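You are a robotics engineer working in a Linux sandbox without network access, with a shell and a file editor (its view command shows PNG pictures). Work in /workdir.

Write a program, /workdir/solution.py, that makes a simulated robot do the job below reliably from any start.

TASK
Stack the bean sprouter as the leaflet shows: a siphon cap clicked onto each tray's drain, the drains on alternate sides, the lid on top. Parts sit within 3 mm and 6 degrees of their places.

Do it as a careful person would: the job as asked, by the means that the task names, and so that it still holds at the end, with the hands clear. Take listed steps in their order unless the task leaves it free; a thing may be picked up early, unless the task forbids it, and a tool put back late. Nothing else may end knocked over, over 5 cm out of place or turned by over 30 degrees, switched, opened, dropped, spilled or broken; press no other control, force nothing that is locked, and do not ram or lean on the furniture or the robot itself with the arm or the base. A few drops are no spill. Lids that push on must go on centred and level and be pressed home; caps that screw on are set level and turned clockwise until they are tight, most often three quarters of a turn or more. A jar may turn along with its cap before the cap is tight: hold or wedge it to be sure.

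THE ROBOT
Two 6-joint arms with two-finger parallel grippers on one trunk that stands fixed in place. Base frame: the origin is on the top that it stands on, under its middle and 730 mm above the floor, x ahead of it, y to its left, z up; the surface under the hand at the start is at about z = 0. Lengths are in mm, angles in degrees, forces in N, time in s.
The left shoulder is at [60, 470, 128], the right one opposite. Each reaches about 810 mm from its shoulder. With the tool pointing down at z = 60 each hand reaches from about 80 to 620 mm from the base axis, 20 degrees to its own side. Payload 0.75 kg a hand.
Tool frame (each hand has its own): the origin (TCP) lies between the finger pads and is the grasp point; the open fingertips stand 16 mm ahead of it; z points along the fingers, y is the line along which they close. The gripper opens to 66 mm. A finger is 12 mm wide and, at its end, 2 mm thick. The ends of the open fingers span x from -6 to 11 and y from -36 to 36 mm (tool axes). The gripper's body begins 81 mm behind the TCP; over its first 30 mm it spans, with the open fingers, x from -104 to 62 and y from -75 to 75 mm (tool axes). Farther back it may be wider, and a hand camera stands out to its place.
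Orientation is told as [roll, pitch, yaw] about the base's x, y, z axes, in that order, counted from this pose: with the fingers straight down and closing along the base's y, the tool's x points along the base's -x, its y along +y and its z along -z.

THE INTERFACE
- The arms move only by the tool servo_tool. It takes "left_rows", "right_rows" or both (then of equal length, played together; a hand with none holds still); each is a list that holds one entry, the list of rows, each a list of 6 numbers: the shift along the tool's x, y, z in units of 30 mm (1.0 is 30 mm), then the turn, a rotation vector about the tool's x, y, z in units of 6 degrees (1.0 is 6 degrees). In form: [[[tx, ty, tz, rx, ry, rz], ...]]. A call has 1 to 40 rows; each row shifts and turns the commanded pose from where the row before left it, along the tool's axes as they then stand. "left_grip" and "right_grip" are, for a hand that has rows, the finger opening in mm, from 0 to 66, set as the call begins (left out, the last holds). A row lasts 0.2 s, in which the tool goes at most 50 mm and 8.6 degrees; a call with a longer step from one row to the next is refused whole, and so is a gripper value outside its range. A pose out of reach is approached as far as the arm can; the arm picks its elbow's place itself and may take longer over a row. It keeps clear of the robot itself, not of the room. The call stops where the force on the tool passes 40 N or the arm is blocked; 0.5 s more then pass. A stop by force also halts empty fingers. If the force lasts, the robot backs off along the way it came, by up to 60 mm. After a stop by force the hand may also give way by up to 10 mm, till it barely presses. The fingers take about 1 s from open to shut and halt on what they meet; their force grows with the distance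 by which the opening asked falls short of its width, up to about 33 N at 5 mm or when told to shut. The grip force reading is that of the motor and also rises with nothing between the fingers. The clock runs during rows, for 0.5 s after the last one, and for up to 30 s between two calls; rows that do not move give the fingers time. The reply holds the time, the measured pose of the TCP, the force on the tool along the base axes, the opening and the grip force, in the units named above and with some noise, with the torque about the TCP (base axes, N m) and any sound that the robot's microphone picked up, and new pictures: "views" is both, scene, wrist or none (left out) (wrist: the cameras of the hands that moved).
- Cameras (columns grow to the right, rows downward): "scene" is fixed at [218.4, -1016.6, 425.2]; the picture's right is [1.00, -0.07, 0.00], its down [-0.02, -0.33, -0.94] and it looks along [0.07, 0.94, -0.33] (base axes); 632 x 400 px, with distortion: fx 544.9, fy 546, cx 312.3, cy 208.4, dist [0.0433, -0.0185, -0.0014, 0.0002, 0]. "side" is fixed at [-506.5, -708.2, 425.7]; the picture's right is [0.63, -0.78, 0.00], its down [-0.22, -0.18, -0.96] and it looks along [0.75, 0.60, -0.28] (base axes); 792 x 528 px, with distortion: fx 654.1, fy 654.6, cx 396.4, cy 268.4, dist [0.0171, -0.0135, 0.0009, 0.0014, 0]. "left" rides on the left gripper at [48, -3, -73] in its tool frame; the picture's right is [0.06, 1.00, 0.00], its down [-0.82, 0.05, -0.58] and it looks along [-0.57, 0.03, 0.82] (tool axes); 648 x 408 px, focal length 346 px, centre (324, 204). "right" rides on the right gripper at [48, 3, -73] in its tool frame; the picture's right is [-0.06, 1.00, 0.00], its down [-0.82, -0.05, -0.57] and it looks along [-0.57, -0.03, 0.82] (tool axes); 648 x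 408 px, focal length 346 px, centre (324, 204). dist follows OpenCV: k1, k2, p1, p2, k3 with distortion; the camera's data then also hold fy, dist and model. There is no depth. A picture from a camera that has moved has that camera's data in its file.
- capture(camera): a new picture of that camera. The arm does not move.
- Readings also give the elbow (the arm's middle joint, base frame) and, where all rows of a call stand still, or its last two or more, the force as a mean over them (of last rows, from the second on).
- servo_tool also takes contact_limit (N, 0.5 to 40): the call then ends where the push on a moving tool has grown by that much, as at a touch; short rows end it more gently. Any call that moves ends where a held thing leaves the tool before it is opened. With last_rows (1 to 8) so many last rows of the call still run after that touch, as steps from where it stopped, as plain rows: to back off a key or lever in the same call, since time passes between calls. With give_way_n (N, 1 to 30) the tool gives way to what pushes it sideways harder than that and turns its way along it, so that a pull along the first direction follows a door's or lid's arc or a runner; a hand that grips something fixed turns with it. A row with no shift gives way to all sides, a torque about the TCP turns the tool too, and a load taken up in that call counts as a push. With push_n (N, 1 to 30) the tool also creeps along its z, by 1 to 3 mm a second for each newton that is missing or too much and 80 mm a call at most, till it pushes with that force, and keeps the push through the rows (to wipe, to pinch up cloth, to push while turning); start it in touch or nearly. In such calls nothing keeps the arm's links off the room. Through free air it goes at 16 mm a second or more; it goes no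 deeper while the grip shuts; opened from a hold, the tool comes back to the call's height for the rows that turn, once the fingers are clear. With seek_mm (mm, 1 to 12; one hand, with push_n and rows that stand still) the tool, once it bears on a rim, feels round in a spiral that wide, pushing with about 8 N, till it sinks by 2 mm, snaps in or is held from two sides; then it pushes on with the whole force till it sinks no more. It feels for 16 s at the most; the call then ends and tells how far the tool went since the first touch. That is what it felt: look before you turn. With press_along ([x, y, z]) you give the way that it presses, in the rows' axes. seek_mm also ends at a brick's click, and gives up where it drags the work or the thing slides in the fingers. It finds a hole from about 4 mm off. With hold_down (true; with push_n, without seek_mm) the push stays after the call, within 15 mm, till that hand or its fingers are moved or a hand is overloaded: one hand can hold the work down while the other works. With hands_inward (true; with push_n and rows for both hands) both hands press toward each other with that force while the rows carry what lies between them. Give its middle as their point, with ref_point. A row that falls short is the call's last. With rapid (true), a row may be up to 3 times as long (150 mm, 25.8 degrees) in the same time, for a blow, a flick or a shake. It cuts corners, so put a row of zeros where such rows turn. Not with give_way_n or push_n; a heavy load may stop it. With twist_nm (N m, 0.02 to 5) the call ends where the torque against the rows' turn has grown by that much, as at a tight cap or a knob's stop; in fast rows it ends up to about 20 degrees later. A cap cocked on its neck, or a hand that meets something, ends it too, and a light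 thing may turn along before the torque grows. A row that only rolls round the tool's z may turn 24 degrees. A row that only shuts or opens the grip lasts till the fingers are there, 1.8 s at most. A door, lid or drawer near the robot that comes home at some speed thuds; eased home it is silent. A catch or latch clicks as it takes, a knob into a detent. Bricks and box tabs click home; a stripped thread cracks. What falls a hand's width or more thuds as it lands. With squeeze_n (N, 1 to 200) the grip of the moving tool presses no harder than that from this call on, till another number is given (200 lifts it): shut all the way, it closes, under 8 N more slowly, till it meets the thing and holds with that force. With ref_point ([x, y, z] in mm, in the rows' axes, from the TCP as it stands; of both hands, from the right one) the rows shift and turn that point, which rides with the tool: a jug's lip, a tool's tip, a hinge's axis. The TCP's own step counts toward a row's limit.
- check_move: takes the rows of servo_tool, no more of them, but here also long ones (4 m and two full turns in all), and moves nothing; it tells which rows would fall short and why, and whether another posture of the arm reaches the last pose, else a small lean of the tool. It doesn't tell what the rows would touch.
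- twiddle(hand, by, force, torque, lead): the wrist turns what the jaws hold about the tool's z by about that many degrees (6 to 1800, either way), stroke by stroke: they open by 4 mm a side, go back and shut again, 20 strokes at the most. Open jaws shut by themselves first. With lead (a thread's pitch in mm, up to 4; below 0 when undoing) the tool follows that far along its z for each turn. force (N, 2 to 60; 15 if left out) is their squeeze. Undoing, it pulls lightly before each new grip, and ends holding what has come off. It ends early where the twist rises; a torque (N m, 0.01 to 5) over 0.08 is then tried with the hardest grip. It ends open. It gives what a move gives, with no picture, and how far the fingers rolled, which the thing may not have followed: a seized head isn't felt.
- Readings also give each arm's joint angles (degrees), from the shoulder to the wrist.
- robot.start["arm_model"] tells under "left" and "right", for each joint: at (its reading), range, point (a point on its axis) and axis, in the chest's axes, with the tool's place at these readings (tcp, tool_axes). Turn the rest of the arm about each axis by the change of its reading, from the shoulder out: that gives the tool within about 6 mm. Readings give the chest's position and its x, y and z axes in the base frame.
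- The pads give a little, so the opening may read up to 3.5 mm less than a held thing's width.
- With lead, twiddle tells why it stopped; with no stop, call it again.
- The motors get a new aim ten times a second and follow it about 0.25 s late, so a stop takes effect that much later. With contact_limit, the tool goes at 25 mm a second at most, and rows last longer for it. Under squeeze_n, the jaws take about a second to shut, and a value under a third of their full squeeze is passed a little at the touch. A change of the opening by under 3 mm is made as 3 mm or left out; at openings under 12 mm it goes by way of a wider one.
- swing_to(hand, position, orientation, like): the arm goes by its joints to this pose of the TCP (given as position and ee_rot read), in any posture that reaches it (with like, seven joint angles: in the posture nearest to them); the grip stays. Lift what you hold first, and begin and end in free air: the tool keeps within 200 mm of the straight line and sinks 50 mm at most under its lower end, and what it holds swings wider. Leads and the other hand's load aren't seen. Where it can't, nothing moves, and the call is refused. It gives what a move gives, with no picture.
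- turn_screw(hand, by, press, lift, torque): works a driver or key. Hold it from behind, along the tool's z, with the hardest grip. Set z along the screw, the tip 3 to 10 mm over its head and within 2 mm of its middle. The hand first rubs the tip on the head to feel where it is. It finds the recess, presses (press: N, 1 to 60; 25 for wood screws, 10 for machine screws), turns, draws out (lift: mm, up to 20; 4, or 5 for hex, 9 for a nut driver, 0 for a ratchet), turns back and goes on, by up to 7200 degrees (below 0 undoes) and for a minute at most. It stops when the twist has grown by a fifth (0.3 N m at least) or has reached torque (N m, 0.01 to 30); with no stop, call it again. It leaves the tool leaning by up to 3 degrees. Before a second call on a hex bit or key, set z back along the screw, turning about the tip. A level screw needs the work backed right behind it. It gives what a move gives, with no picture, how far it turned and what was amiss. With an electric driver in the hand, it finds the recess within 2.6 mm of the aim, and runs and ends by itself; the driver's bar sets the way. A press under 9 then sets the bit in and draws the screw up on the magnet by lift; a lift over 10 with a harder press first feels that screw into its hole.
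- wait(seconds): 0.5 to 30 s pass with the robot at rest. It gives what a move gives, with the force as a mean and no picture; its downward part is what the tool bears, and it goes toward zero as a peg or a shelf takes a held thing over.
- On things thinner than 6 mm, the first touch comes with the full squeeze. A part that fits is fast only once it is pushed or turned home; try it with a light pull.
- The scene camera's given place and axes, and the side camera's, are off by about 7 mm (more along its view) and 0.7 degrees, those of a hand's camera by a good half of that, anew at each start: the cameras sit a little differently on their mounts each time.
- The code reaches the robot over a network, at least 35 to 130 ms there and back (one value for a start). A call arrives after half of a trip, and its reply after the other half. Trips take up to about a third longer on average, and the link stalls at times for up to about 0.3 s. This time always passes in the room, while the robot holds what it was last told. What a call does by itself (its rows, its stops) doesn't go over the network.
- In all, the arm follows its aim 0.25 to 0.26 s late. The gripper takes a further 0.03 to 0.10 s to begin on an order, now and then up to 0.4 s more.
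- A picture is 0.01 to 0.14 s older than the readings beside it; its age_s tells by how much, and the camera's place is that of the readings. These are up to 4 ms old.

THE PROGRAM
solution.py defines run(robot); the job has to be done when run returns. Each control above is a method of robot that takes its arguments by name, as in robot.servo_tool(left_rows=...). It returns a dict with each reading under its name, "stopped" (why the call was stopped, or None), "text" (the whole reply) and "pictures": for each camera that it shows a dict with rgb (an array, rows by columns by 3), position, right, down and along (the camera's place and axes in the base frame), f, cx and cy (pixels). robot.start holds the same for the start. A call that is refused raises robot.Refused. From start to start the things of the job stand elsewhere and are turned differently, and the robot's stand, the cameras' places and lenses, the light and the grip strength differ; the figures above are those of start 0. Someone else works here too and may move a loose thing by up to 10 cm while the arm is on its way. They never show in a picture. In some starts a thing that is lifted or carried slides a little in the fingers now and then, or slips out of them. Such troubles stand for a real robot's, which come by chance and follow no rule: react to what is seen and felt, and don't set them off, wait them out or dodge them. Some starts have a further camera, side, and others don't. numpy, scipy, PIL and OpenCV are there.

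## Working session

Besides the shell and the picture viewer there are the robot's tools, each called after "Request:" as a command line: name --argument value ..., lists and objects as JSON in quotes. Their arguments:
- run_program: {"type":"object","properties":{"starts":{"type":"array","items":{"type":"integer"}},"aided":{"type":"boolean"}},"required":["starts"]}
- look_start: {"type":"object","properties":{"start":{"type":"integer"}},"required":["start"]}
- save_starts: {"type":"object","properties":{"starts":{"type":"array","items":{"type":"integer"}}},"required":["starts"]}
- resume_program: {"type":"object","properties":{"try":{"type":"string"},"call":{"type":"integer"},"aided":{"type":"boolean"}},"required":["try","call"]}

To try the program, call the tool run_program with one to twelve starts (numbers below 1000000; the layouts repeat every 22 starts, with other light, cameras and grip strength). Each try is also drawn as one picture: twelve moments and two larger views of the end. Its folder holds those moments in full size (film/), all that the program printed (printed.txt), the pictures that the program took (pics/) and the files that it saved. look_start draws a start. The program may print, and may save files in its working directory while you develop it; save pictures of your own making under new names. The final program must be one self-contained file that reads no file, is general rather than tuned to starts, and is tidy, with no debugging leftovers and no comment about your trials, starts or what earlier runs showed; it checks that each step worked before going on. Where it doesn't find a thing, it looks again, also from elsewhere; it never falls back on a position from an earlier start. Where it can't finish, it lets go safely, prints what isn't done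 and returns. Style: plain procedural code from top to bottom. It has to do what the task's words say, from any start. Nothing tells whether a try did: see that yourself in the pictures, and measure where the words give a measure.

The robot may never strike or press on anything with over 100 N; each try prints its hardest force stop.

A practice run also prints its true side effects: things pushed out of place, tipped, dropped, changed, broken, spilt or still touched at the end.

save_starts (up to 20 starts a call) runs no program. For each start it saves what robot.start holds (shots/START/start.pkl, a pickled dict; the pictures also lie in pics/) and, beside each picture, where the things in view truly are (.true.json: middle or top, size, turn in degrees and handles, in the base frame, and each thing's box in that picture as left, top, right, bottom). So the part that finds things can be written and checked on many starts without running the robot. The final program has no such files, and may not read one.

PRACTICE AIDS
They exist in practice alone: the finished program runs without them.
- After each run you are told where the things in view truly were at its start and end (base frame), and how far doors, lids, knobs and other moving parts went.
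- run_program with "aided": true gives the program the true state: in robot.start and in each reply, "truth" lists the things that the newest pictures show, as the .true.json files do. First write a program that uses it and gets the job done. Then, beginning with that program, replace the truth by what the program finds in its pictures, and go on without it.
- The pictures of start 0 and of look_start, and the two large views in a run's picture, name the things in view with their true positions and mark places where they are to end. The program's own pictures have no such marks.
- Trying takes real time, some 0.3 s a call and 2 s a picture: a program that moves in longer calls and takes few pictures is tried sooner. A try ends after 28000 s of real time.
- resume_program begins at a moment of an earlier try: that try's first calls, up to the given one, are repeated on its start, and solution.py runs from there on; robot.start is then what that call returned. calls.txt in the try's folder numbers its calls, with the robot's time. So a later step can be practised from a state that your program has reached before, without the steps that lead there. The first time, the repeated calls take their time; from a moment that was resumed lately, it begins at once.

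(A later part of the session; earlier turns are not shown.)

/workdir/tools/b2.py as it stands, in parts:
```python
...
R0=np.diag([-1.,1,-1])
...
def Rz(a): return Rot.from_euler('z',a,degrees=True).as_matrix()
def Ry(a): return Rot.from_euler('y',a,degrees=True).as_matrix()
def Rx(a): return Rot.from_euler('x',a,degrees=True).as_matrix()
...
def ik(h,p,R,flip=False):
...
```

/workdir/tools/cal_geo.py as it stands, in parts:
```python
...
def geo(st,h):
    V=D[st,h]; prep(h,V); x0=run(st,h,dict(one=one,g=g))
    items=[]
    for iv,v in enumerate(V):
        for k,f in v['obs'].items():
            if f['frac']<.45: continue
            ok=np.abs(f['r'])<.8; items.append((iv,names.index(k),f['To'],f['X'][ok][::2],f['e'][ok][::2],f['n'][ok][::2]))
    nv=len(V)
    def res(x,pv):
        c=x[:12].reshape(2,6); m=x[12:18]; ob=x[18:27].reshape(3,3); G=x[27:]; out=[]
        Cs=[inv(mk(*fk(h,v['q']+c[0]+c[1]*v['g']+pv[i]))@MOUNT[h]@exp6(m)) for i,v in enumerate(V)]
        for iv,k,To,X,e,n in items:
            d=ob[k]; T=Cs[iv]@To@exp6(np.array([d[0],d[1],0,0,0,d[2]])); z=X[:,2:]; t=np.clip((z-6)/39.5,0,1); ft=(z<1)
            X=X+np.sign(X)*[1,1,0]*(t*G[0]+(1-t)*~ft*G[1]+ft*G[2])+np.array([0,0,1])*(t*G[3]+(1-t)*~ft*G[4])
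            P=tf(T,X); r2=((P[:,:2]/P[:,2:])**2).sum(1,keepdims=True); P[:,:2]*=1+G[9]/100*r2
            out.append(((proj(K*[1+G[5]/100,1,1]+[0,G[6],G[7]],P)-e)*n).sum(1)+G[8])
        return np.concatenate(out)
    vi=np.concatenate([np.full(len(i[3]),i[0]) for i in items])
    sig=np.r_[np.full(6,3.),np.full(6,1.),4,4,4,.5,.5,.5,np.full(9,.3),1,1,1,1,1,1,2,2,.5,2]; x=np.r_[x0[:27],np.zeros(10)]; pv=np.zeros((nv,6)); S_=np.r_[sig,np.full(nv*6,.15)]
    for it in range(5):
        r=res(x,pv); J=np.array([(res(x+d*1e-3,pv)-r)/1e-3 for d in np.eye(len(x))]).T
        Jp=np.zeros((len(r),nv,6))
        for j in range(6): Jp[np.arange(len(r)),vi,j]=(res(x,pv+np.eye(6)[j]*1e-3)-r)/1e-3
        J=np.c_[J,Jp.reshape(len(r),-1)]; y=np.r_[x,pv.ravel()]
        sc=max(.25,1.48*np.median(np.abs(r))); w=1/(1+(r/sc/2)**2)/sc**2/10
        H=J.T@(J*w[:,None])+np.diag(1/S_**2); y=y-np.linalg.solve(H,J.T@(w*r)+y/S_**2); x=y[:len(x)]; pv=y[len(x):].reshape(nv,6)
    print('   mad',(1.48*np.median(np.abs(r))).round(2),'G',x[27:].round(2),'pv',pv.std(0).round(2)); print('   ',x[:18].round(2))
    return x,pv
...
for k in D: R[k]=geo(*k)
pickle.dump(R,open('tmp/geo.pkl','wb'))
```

View /workdir/tmp/a.png

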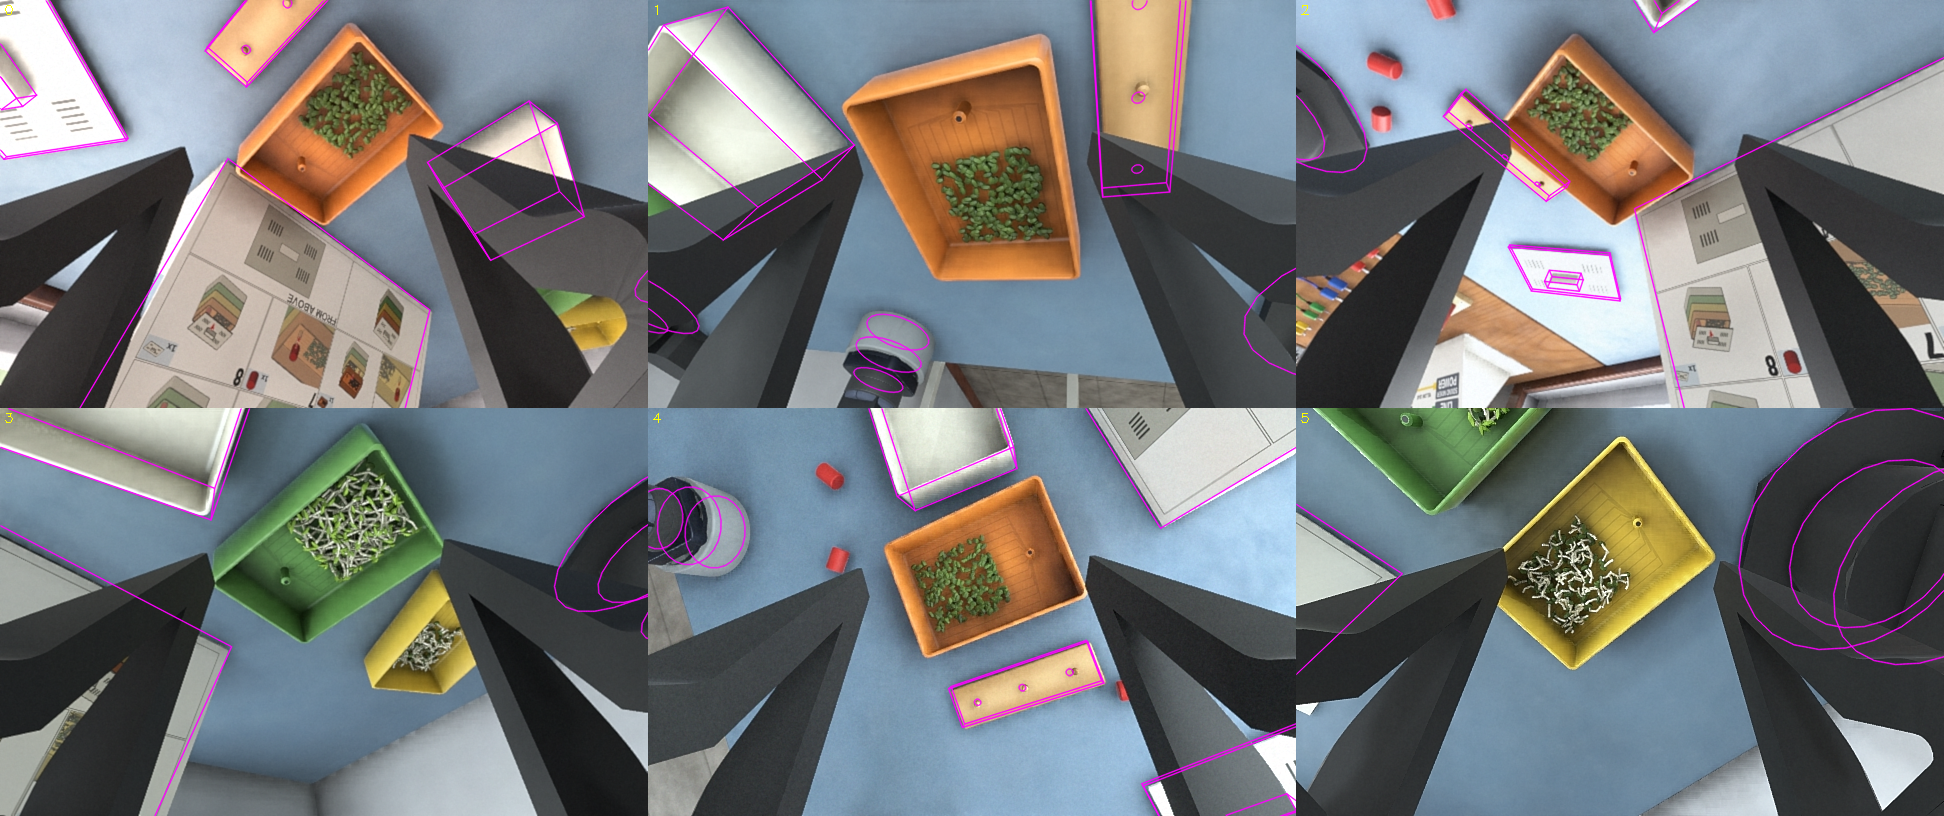

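```bash
cd /workdir; export OMP_NUM_THREADS=1
sed -e "s/sig=np.r_\[np.full(6,3.),np.full(6,1.),4,4,4,.5,.5,.5,np.full(9,.3),1,1,1,1,1,1,2,2,.5,2\]/sig=np.r_[np.full(6,3.),np.full(6,1.),.7,.7,.7,.4,.4,.4,np.full(9,.3),1,1,1,1,1,.001,.001,.001,.5,.001]; x0[12:18]=0/; s/@MOUNT\[h\]@exp6(m)) for i/@MOUNT[h]@exp6(MM[st,h])@exp6(m)) for i/; s#tmp/geo.pkl#tmp/geo2.pkl#; s/^names=/MM=pickle.load(open('tmp\/mounts.pkl','rb')); names=/" tools/cal_geo.py > tools/cal_geo2.py; python3 tools/cal_geo2.py | grep -v "mad px"
python3 - <<'E'
import sys; sys.path.insert(0,'tools')
from b2 import *
def view(h,target,yaw,pitch,roll,dist):
    R=Rz(yaw)@Ry(pitch)@Rx(roll)@R0; cam=np.array([*target,0.])-R@[-.34,0,.94]*dist
    return cam-R@[48,0,-73],R
V=[((430,440),0,0,0,340),((190,400),-10,25,0,340),((150,190),-60,15,0,350),((380,200),-130,20,0,350),((330,30),50,5,0,330),((150,10),-150,0,0,310),((260,-170),-70,-12,0,340),((270,190),70,35,0,290),((270,170),-40,-25,0,330)]
for t,yaw,pitch,roll,dist in V:
    p,R=view('left',t,yaw,pitch,roll,dist); q=ik('left',p,R); print(t,p.round(),None if q is None else q.round(),(p+R@[-104,0,-110]).round(),(p-R[:,2]*200).round())
E
```

```text
G: growtop growbot growfoot dztop dzbot f% cx cy bias k1%
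   mad 0.33 G [ 0.31  0.34 -0.34 -1.    0.43  0.    0.    0.   -0.49 -0.  ] pv [0.07 0.1  0.1  0.06 0.08 0.05]
    [-0.68 -0.08 -0.22  2.36  0.18 -0.09  0.   -0.03  0.03 -0.22  0.4   0.08  0.53 -0.47  0.7   0.01 -0.19 -0.3 ]
   mad 0.21 G [-0.21  0.07 -1.04 -0.12  0.84  0.    0.    0.   -0.28  0.  ] pv [0.07 0.13 0.07 0.06 0.11 0.05]
    [-0.17 -1.46  3.4   2.27 -2.4   2.29  0.   -0.01 -0.57  0.97  1.02  0.09 -0.23  0.08  0.85  0.01  0.1   0.16]
   mad 0.23 G [-0.02  0.29 -0.27 -1.19 -0.83 -0.   -0.   -0.   -0.67  0.  ] pv [0.06 0.09 0.06 0.06 0.08 0.05]
    [-0.34  0.29 -1.19  1.29  0.44 -2.42  0.    0.01  0.26  0.02  0.13 -0.03 -0.12 -0.34  0.27  0.1  -0.1  -0.08]
   mad 0.33 G [ 0.74  1.06  0.05 -1.07 -0.39 -0.    0.   -0.   -0.66  0.  ] pv [0.12 0.09 0.05 0.1  0.07 0.06]
    [ 1.54 -0.3   1.86 -2.28 -1.6   1.73  0.    0.   -0.55  0.75  1.08  0.26  0.5   0.15 -1.18  0.13  0.21  0.01]
   mad 0.31 G [ 0.2   0.33 -1.5  -0.3   1.06 -0.   -0.   -0.   -0.45  0.  ] pv [0.14 0.11 0.06 0.08 0.11 0.06]
    [ 1.46 -0.45 -1.11 -2.39  0.96  1.66  0.   -0.01  0.41 -0.18 -0.04  0.13  0.52  0.07  0.58  0.01 -0.02 -0.19]
   mad 0.28 G [ 0.24  0.36  0.18 -1.   -0.57 -0.    0.    0.   -0.58  0.  ] pv [0.08 0.11 0.05 0.06 0.08 0.07]
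    [-0.17 -0.79  3.31  2.49 -1.28  1.93  0.    0.04 -0.9   0.87  0.63  0.03  0.74 -0.52 -0.59 -0.19  0.2  -0.1 ]
   mad 0.27 G [ 0.2   0.29 -1.79 -0.61  0.08 -0.   -0.   -0.   -0.56 -0.  ] pv [0.08 0.13 0.09 0.05 0.11 0.06]
    [-1.38  0.53  0.79  3.48 -0.12 -0.77  0.   -0.08 -0.29 -0.18  0.69  0.22  0.35 -0.23 -0.2  -0.07 -0.16 -0.26]
   mad 0.22 G [ 0.48  0.13  0.   -0.64  1.18 -0.    0.   -0.    0.   -0.  ] pv [0.07 0.11 0.04 0.05 0.09 0.06]
    [ 0.16 -0.53  1.34  0.28 -0.61 -1.22  0.    0.02 -0.3   0.36  0.48  0.15  0.44 -0.37 -1.05 -0.06  0.07 -0.12]
(430, 440) [362. 440. 247.] [ -6. -10.  98.   0.  92.  -6.] [466. 440. 357.] [362. 440. 447.]
(190, 400) [232. 393. 252.] [-20. -17. 106.  -5. 115. -11.] [371. 368. 308.] [316. 378. 433.]
(150, 190) [149. 192. 266.] [-70.  -3.  88.  -3. 110. -11.] [213.  80. 345.] [175. 147. 459.]
(380, 200) [367. 184. 265.] [-52.  14.  66.  20. 103.  82.] [280.  80. 333.] [323. 132. 453.]
(330, 30) [302.  -3. 242.] None [375.  84. 342.] [313.  10. 441.]
(150, 10) [200.  39. 218.] [-72.  19.  66.  -0.  95.  78.] [110. -13. 328.] [200.  39. 418.]
(260, -170) [220. -60. 227.] [-73.  36.  37.   1.  95.  -3.] [ 247. -134.  356.] [206. -21. 423.]
(270, 190) [295. 259. 193.] [-21. -11. 116. -36.  77. -82.] [346. 398. 223.] [334. 366. 356.]
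(270, 170) [149. 272. 188.] [-81. -41. 136.  17.  67. -45.] [185. 241. 331.] [ 84. 326. 369.]
```

```bash
cd /workdir; ls; ls tools runs tmp; cat tools/b2.py
```

```text
pics
runs
shots
solution.py
start0
tmp
tools
runs:
002_start1
004_start0
005_start0
006_start0
006_start3
006_start7
006_start9
007_start0
007_start4
008_start4
008_start9

tmp:
a.png
b.png
cal.pkl
fric.pkl
geo.pkl
geo2.pkl
mounts.pkl
t.py

tools:
b2.py
base0.py
base1.py
cal_extract.py
cal_fit.py
cal_geo.py
cal_geo2.py
finger_fit.py
fric.py
kin0.py
kin1.py
layouts.py
mont.py
overlay.py
v0.py
v1.py
import numpy as np, cv2, time, os, pickle
from scipy.spatial.transform import Rotation as Rot
R0=np.diag([-1.,1,-1])
def R_of(rpy): return Rot.from_euler('xyz',rpy,degrees=True).as_matrix()@R0
def rpy_of(R): return Rot.from_matrix(R@R0).as_euler('xyz',degrees=True)
def Rz(a): return Rot.from_euler('z',a,degrees=True).as_matrix()
def Ry(a): return Rot.from_euler('y',a,degrees=True).as_matrix()
def Rx(a): return Rot.from_euler('x',a,degrees=True).as_matrix()
S={'log':[]}
def init(robot):
    S['r']=robot.start
    for h in ('left','right'): S[h]=pose(h)
    S['log'].append(dict(r=robot.start,cmd={h:S[h] for h in ('left','right')},tag='start'))
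def pose(h): 
    r=S['r']; return np.array(r[h+'_position'],float),R_of(r[h+'_ee_rot'])
def rows_to(p0,Ra,p1,Rb,mm=30,deg=7):
    rv=Rot.from_matrix(Ra.T@Rb).as_rotvec()
    n=int(max(1,np.ceil(np.linalg.norm(p1-p0)/mm),np.ceil(np.degrees(np.linalg.norm(rv))/deg)))
    rows=[];R=Ra.copy()
    for i in range(n):
        rows.append([float(v) for v in list(R.T@(p1-p0)/n/30)+list(np.degrees(rv)/n/6)])
        R=R@Rot.from_rotvec(rv/n).as_matrix()
    return rows
def log(r,tag=''):
    S['r']=r
    S['log'].append(dict(r=r,cmd={h:S[h] for h in ('left','right')},tag=tag))
def go(robot,h,p,R,grip=None,views='none',mm=30,tag='',still=1,quiet=False,**kw):
    p=np.array(p,float)
    p0,Ra=S[h]
    a={h+'_rows':[rows_to(p0,Ra,p,R,mm)+[[0]*6]*still]}
    if grip is not None: a[h+'_grip']=grip
    r=robot.servo_tool(views=views,**a,**kw); S[h]=(p,R); log(r,tag)
    p1,R1=pose(h)
    if not quiet or r['stopped']: print(len(S['log'])-1,h[0],p.round(1),rpy_of(R).round(0),'err',(p1-p).round(1),np.degrees(Rot.from_matrix(R1@R.T).as_rotvec()).round(1),'F',r[h+'_contact_force'],'w',r[h+'_grip_width'],r['stopped'],tag)
    return r
def cap(robot,c,tag=''):
    r=robot.capture(camera=c); 
    S['log'].append(dict(r=r,cmd={h:S[h] for h in ('left','right')},tag=tag)); return r
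def dump(): pickle.dump(S['log'],open('log.pkl','wb'))
def truth(r,name): return [t for t in r['truth'] if name in t['name']]
SIDE={'left':-1,'right':1}
TOOLC=Ry(-90)@R0
def fk(h,q):
    Ra=Rz(q[0]); sh=np.array([60,-470*SIDE[h],128.])
    el=sh+Ra@Ry(q[1])@np.array([59.55,0,300])
    Rf=Ra@Ry(q[1]+q[2]-90); w=el+Rf[:,0]*300
    Rt=Rf@Rx(q[3])@Ry(q[4])@Rx(q[5])
    return w+Rt[:,0]*199.7,Rt@TOOLC
def ik(h,p,R,flip=False):
    d=p-R[:,2]*199.7-np.array([60,-470*SIDE[h],128.])
    q0=np.degrees(np.arctan2(d[1],d[0])); r=np.hypot(d[0],d[1]); D=np.hypot(r,d[2]); a=np.hypot(59.55,300)
    if D>=a+300-0.01: return None
    q1=np.degrees(np.arctan2(r,d[2])-np.arccos((a*a+D*D-300**2)/(2*a*D))-np.arctan2(59.55,300))
    q2=180-np.degrees(np.arccos((a*a+300**2-D*D)/(2*a*300))-np.arctan2(59.55,300))
    M=(Rz(q0)@Ry(q1+q2-90)).T@R@TOOLC.T
    s=-1 if flip else 1
    q4=s*np.degrees(np.arccos(np.clip(M[0,0],-1,1))); q3=np.degrees(np.arctan2(s*M[1,0],-s*M[2,0])); q5=np.degrees(np.arctan2(s*M[0,1],s*M[0,2]))
    return np.array([q0,q1,q2,q3,q4,q5])
def qread(r,h):
    q=r[h+'_joint angles']; s=SIDE[h]
    return np.array([s*q[0],q[1],q[3],s*q[4],q[5],s*q[6]])
```

```bash
cd /workdir; cat tools/v0.py; cat tools/v1.py
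```

```text
from b2 import *
def rrect(a,b,r,z,n=4):
    P=[]
    for k,(sx,sy) in enumerate(((1,1),(-1,1),(-1,-1),(1,-1))):
        t=np.radians(90*k+np.linspace(0,90,n)); P.append(np.c_[sx*(a-r)+r*np.cos(t),sy*(b-r)+r*np.sin(t),np.full(n,z)])
    return np.vstack(P)
def tray_pts(a=75,b=55,top=46,bev=0.6,r=5):
    return np.vstack([rrect(a-bev,b-bev,r-bev,top),rrect(a,b,r,top-bev),rrect(a,b,r,6+bev),rrect(a-bev,b-bev,r-bev,6),rrect(a-3.4,b-3.4,.5,0,2)])
TRAY=tray_pts()
def camT(pic):
    T=np.eye(4); R=np.c_[pic['right'],pic['down'],pic['along']]; u,_,v=np.linalg.svd(R); T[:3,:3]=u@v; T[:3,3]=pic['position']; return T
def mk(p,R):
    T=np.eye(4); T[:3,:3]=R; T[:3,3]=p; return T
def inv(T): return mk(-T[:3,:3].T@T[:3,3],T[:3,:3].T)
def tf(T,P): return P@T[:3,:3].T+T[:3,3]
def exp6(x): return mk(x[:3],Rot.from_rotvec(np.radians(x[3:])).as_matrix())
def log6(T): return np.r_[T[:3,3],np.degrees(Rot.from_matrix(T[:3,:3]).as_rotvec())]
def proj(K,P): return P[...,:2]/P[...,2:]*K[0]+K[1:]
def Kof(pic): return np.array([pic['f'],pic['cx'],pic['cy']])
def hull_samples(K,T,P,step=5):
    uv=proj(K,tf(T,P)); idx=cv2.convexHull(uv.astype(np.float32),returnPoints=False)[:,0]
    a=idx;b=np.roll(idx,-1); d=uv[b]-uv[a]; L=np.linalg.norm(d,axis=1); cum=np.r_[0,np.cumsum(L)]
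    s=np.arange(0,cum[-1],step); k=np.searchsorted(cum,s,side='right')-1; t=(s-cum[k])/L[k]
    z=tf(T,P)[:,2]; t=t*z[a[k]]/(t*z[a[k]]+(1-t)*z[b[k]])
    X=P[a[k]]*(1-t[:,None])+P[b[k]]*t[:,None]
    n=np.c_[d[k,1],-d[k,0]]/L[k,None]; u=proj(K,tf(T,X))
    n*=np.sign(((u-uv.mean(0))*n).sum(1))[:,None]
    return X,u,n
def sample(img,u,n,offs):
    m=(u[:,None,:]+n[:,None,:]*offs[None,:,None]-0.5).astype(np.float32)
    return cv2.remap(img,m[...,0],m[...,1],cv2.INTER_LINEAR,borderMode=cv2.BORDER_REPLICATE)
from v0 import *
TABLE=np.array([104.,127,153])
def table_gain(rgbs):
    px=np.vstack([im[::4,::4].reshape(-1,3) for im in rgbs]).astype(np.float32)
    px=px[(px.min(1)>45)&(px.max(1)<245)]
    uv=np.log(px[:,[0,2]]/px[:,1:2])
    uv=uv[uv[:,1]-uv[:,0]>0.0]
    H,ex,ey=np.histogram2d(uv[:,0],uv[:,1],bins=60,range=[[-.6,.3],[-.3,.6]])
    H=cv2.GaussianBlur(H,(0,0),1.5); i,j=np.unravel_index(H.argmax(),H.shape); c=np.array([ex[i],ey[j]])+.0075
    c=np.median(uv[np.linalg.norm(uv-c,axis=1)<.07],0)
    return (np.array([TABLE[0]/TABLE[1]/np.exp(c[0]),1,TABLE[2]/TABLE[1]/np.exp(c[1])])).astype(np.float32)
HUES={'green':(75,145,.25),'yellow':(38,68,.3),'orange':(8,36,.27)}
def masks(img):
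    hsv=cv2.cvtColor(cv2.GaussianBlur(img,(0,0),.8)/255,cv2.COLOR_RGB2HSV); H,Sa,V=cv2.split(hsv)
    return {k:((H>a)&(H<b)&(Sa>s)&(V>.1)) for k,(a,b,s) in HUES.items()}
def finger_mask(imgs):
    A=np.array([im.max(2) for im in imgs]); m=(np.percentile(A,60,axis=0)<105)&(A.std(0)<32); m[:110]=0
    m=cv2.morphologyEx(m.astype(np.uint8),cv2.MORPH_OPEN,np.ones((5,5))); return cv2.dilate(m,np.ones((13,13)))>0
def solve6(K,T,X,u,n,T0,sig,scale,iters=4,sp=1.0):
    for it in range(iters):
        Pc=tf(T,X); r=((proj(K,Pc)-u)*n).sum(1)
        g=np.c_[n,-(n*Pc[:,:2]).sum(1)/Pc[:,2]]*K[0]/Pc[:,2:]; go=g@T[:3,:3]
        J=np.c_[go,np.radians(np.cross(X,go))]
        w=1/(1+(r/scale)**2)**2/sp**2; e=log6(inv(T0)@T)
        H=J.T@(J*w[:,None]); d=-np.linalg.solve(H+np.diag(1/sig**2),J.T@(w*r)+e/sig**2); T=T@exp6(d)
    return T,r,H
def fit(img,K,T,P,m,hide,sig=np.array([20,20,15,5,5,8.]),ranges=(45,25,12,6)):
    T0=T.copy(); h,w=m.shape; mf=m.astype(np.float32); hf=hide.astype(np.float32)
    for rg in ranges:
        X,u,n=hull_samples(K,T,P,6); offs=np.arange(-rg-4,rg+5.)
        p=sample(mf,u,n,offs); c=np.cumsum(p,1); sc=(c[:,4:-4]-c[:,:-8])-(c[:,8:]-c[:,4:-4]); o=offs[4:-4]+.5
        k=(sc-np.abs(o)/rg).argmax(1); e=u+n*o[k,None]
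        ok=(sc[np.arange(len(k)),k]>2.8)&(e[:,0]>3)&(e[:,0]<w-3)&(e[:,1]>3)&(e[:,1]<h-3)&(sample(hf,e,n,np.array([0.]))[:,0]==0)
        if ok.sum()<20: return None
        T,r,H=solve6(K,T,X[ok],e[ok],n[ok],T0,sig,rg/2.5,sp=rg/2.5)
    for rg in (3,2,2):
        X,u,n=hull_samples(K,T,P,3); offs=np.arange(-rg-3,rg+3.01,.5)
        p=sample(img,u,n,offs); d=p[:,:4].mean(1)-p[:,-4:].mean(1); d/=np.linalg.norm(d,axis=1,keepdims=True)+1e-6
        s=(p*d[:,None]).sum(2); g=s[:,:-4]+s[:,1:-3]-s[:,3:-1]-s[:,4:]; o=offs[2:-2]
        k=g[:,3:-3].argmax(1)+3; i=np.arange(len(k)); a,b,c=g[i,k-1],g[i,k],g[i,k+1]
        e=u+n*(o[k]+.5*np.clip(.5*(a-c)/np.minimum(a-2*b+c,-1e-6),-1,1))[:,None]
        mm=sample(mf,e,n,np.array([-3.,3]))
        ok=(b>20)&(b>=a)&(b>=c)&(mm[:,0]>.5)&(mm[:,1]<.5)&(e[:,0]>3)&(e[:,0]<w-3)&(e[:,1]>3)&(e[:,1]<h-3)&(sample(hf,e,n,np.array([0.]))[:,0]==0)
        if ok.sum()<20: return None
        T,r,H=solve6(K,T,X[ok],e[ok],n[ok],T0,sig,rg/2)
    return dict(T=T,X=X[ok],e=e[ok],n=n[ok],r=r,H=H,frac=(np.abs(r)<1).sum()/len(X))
```

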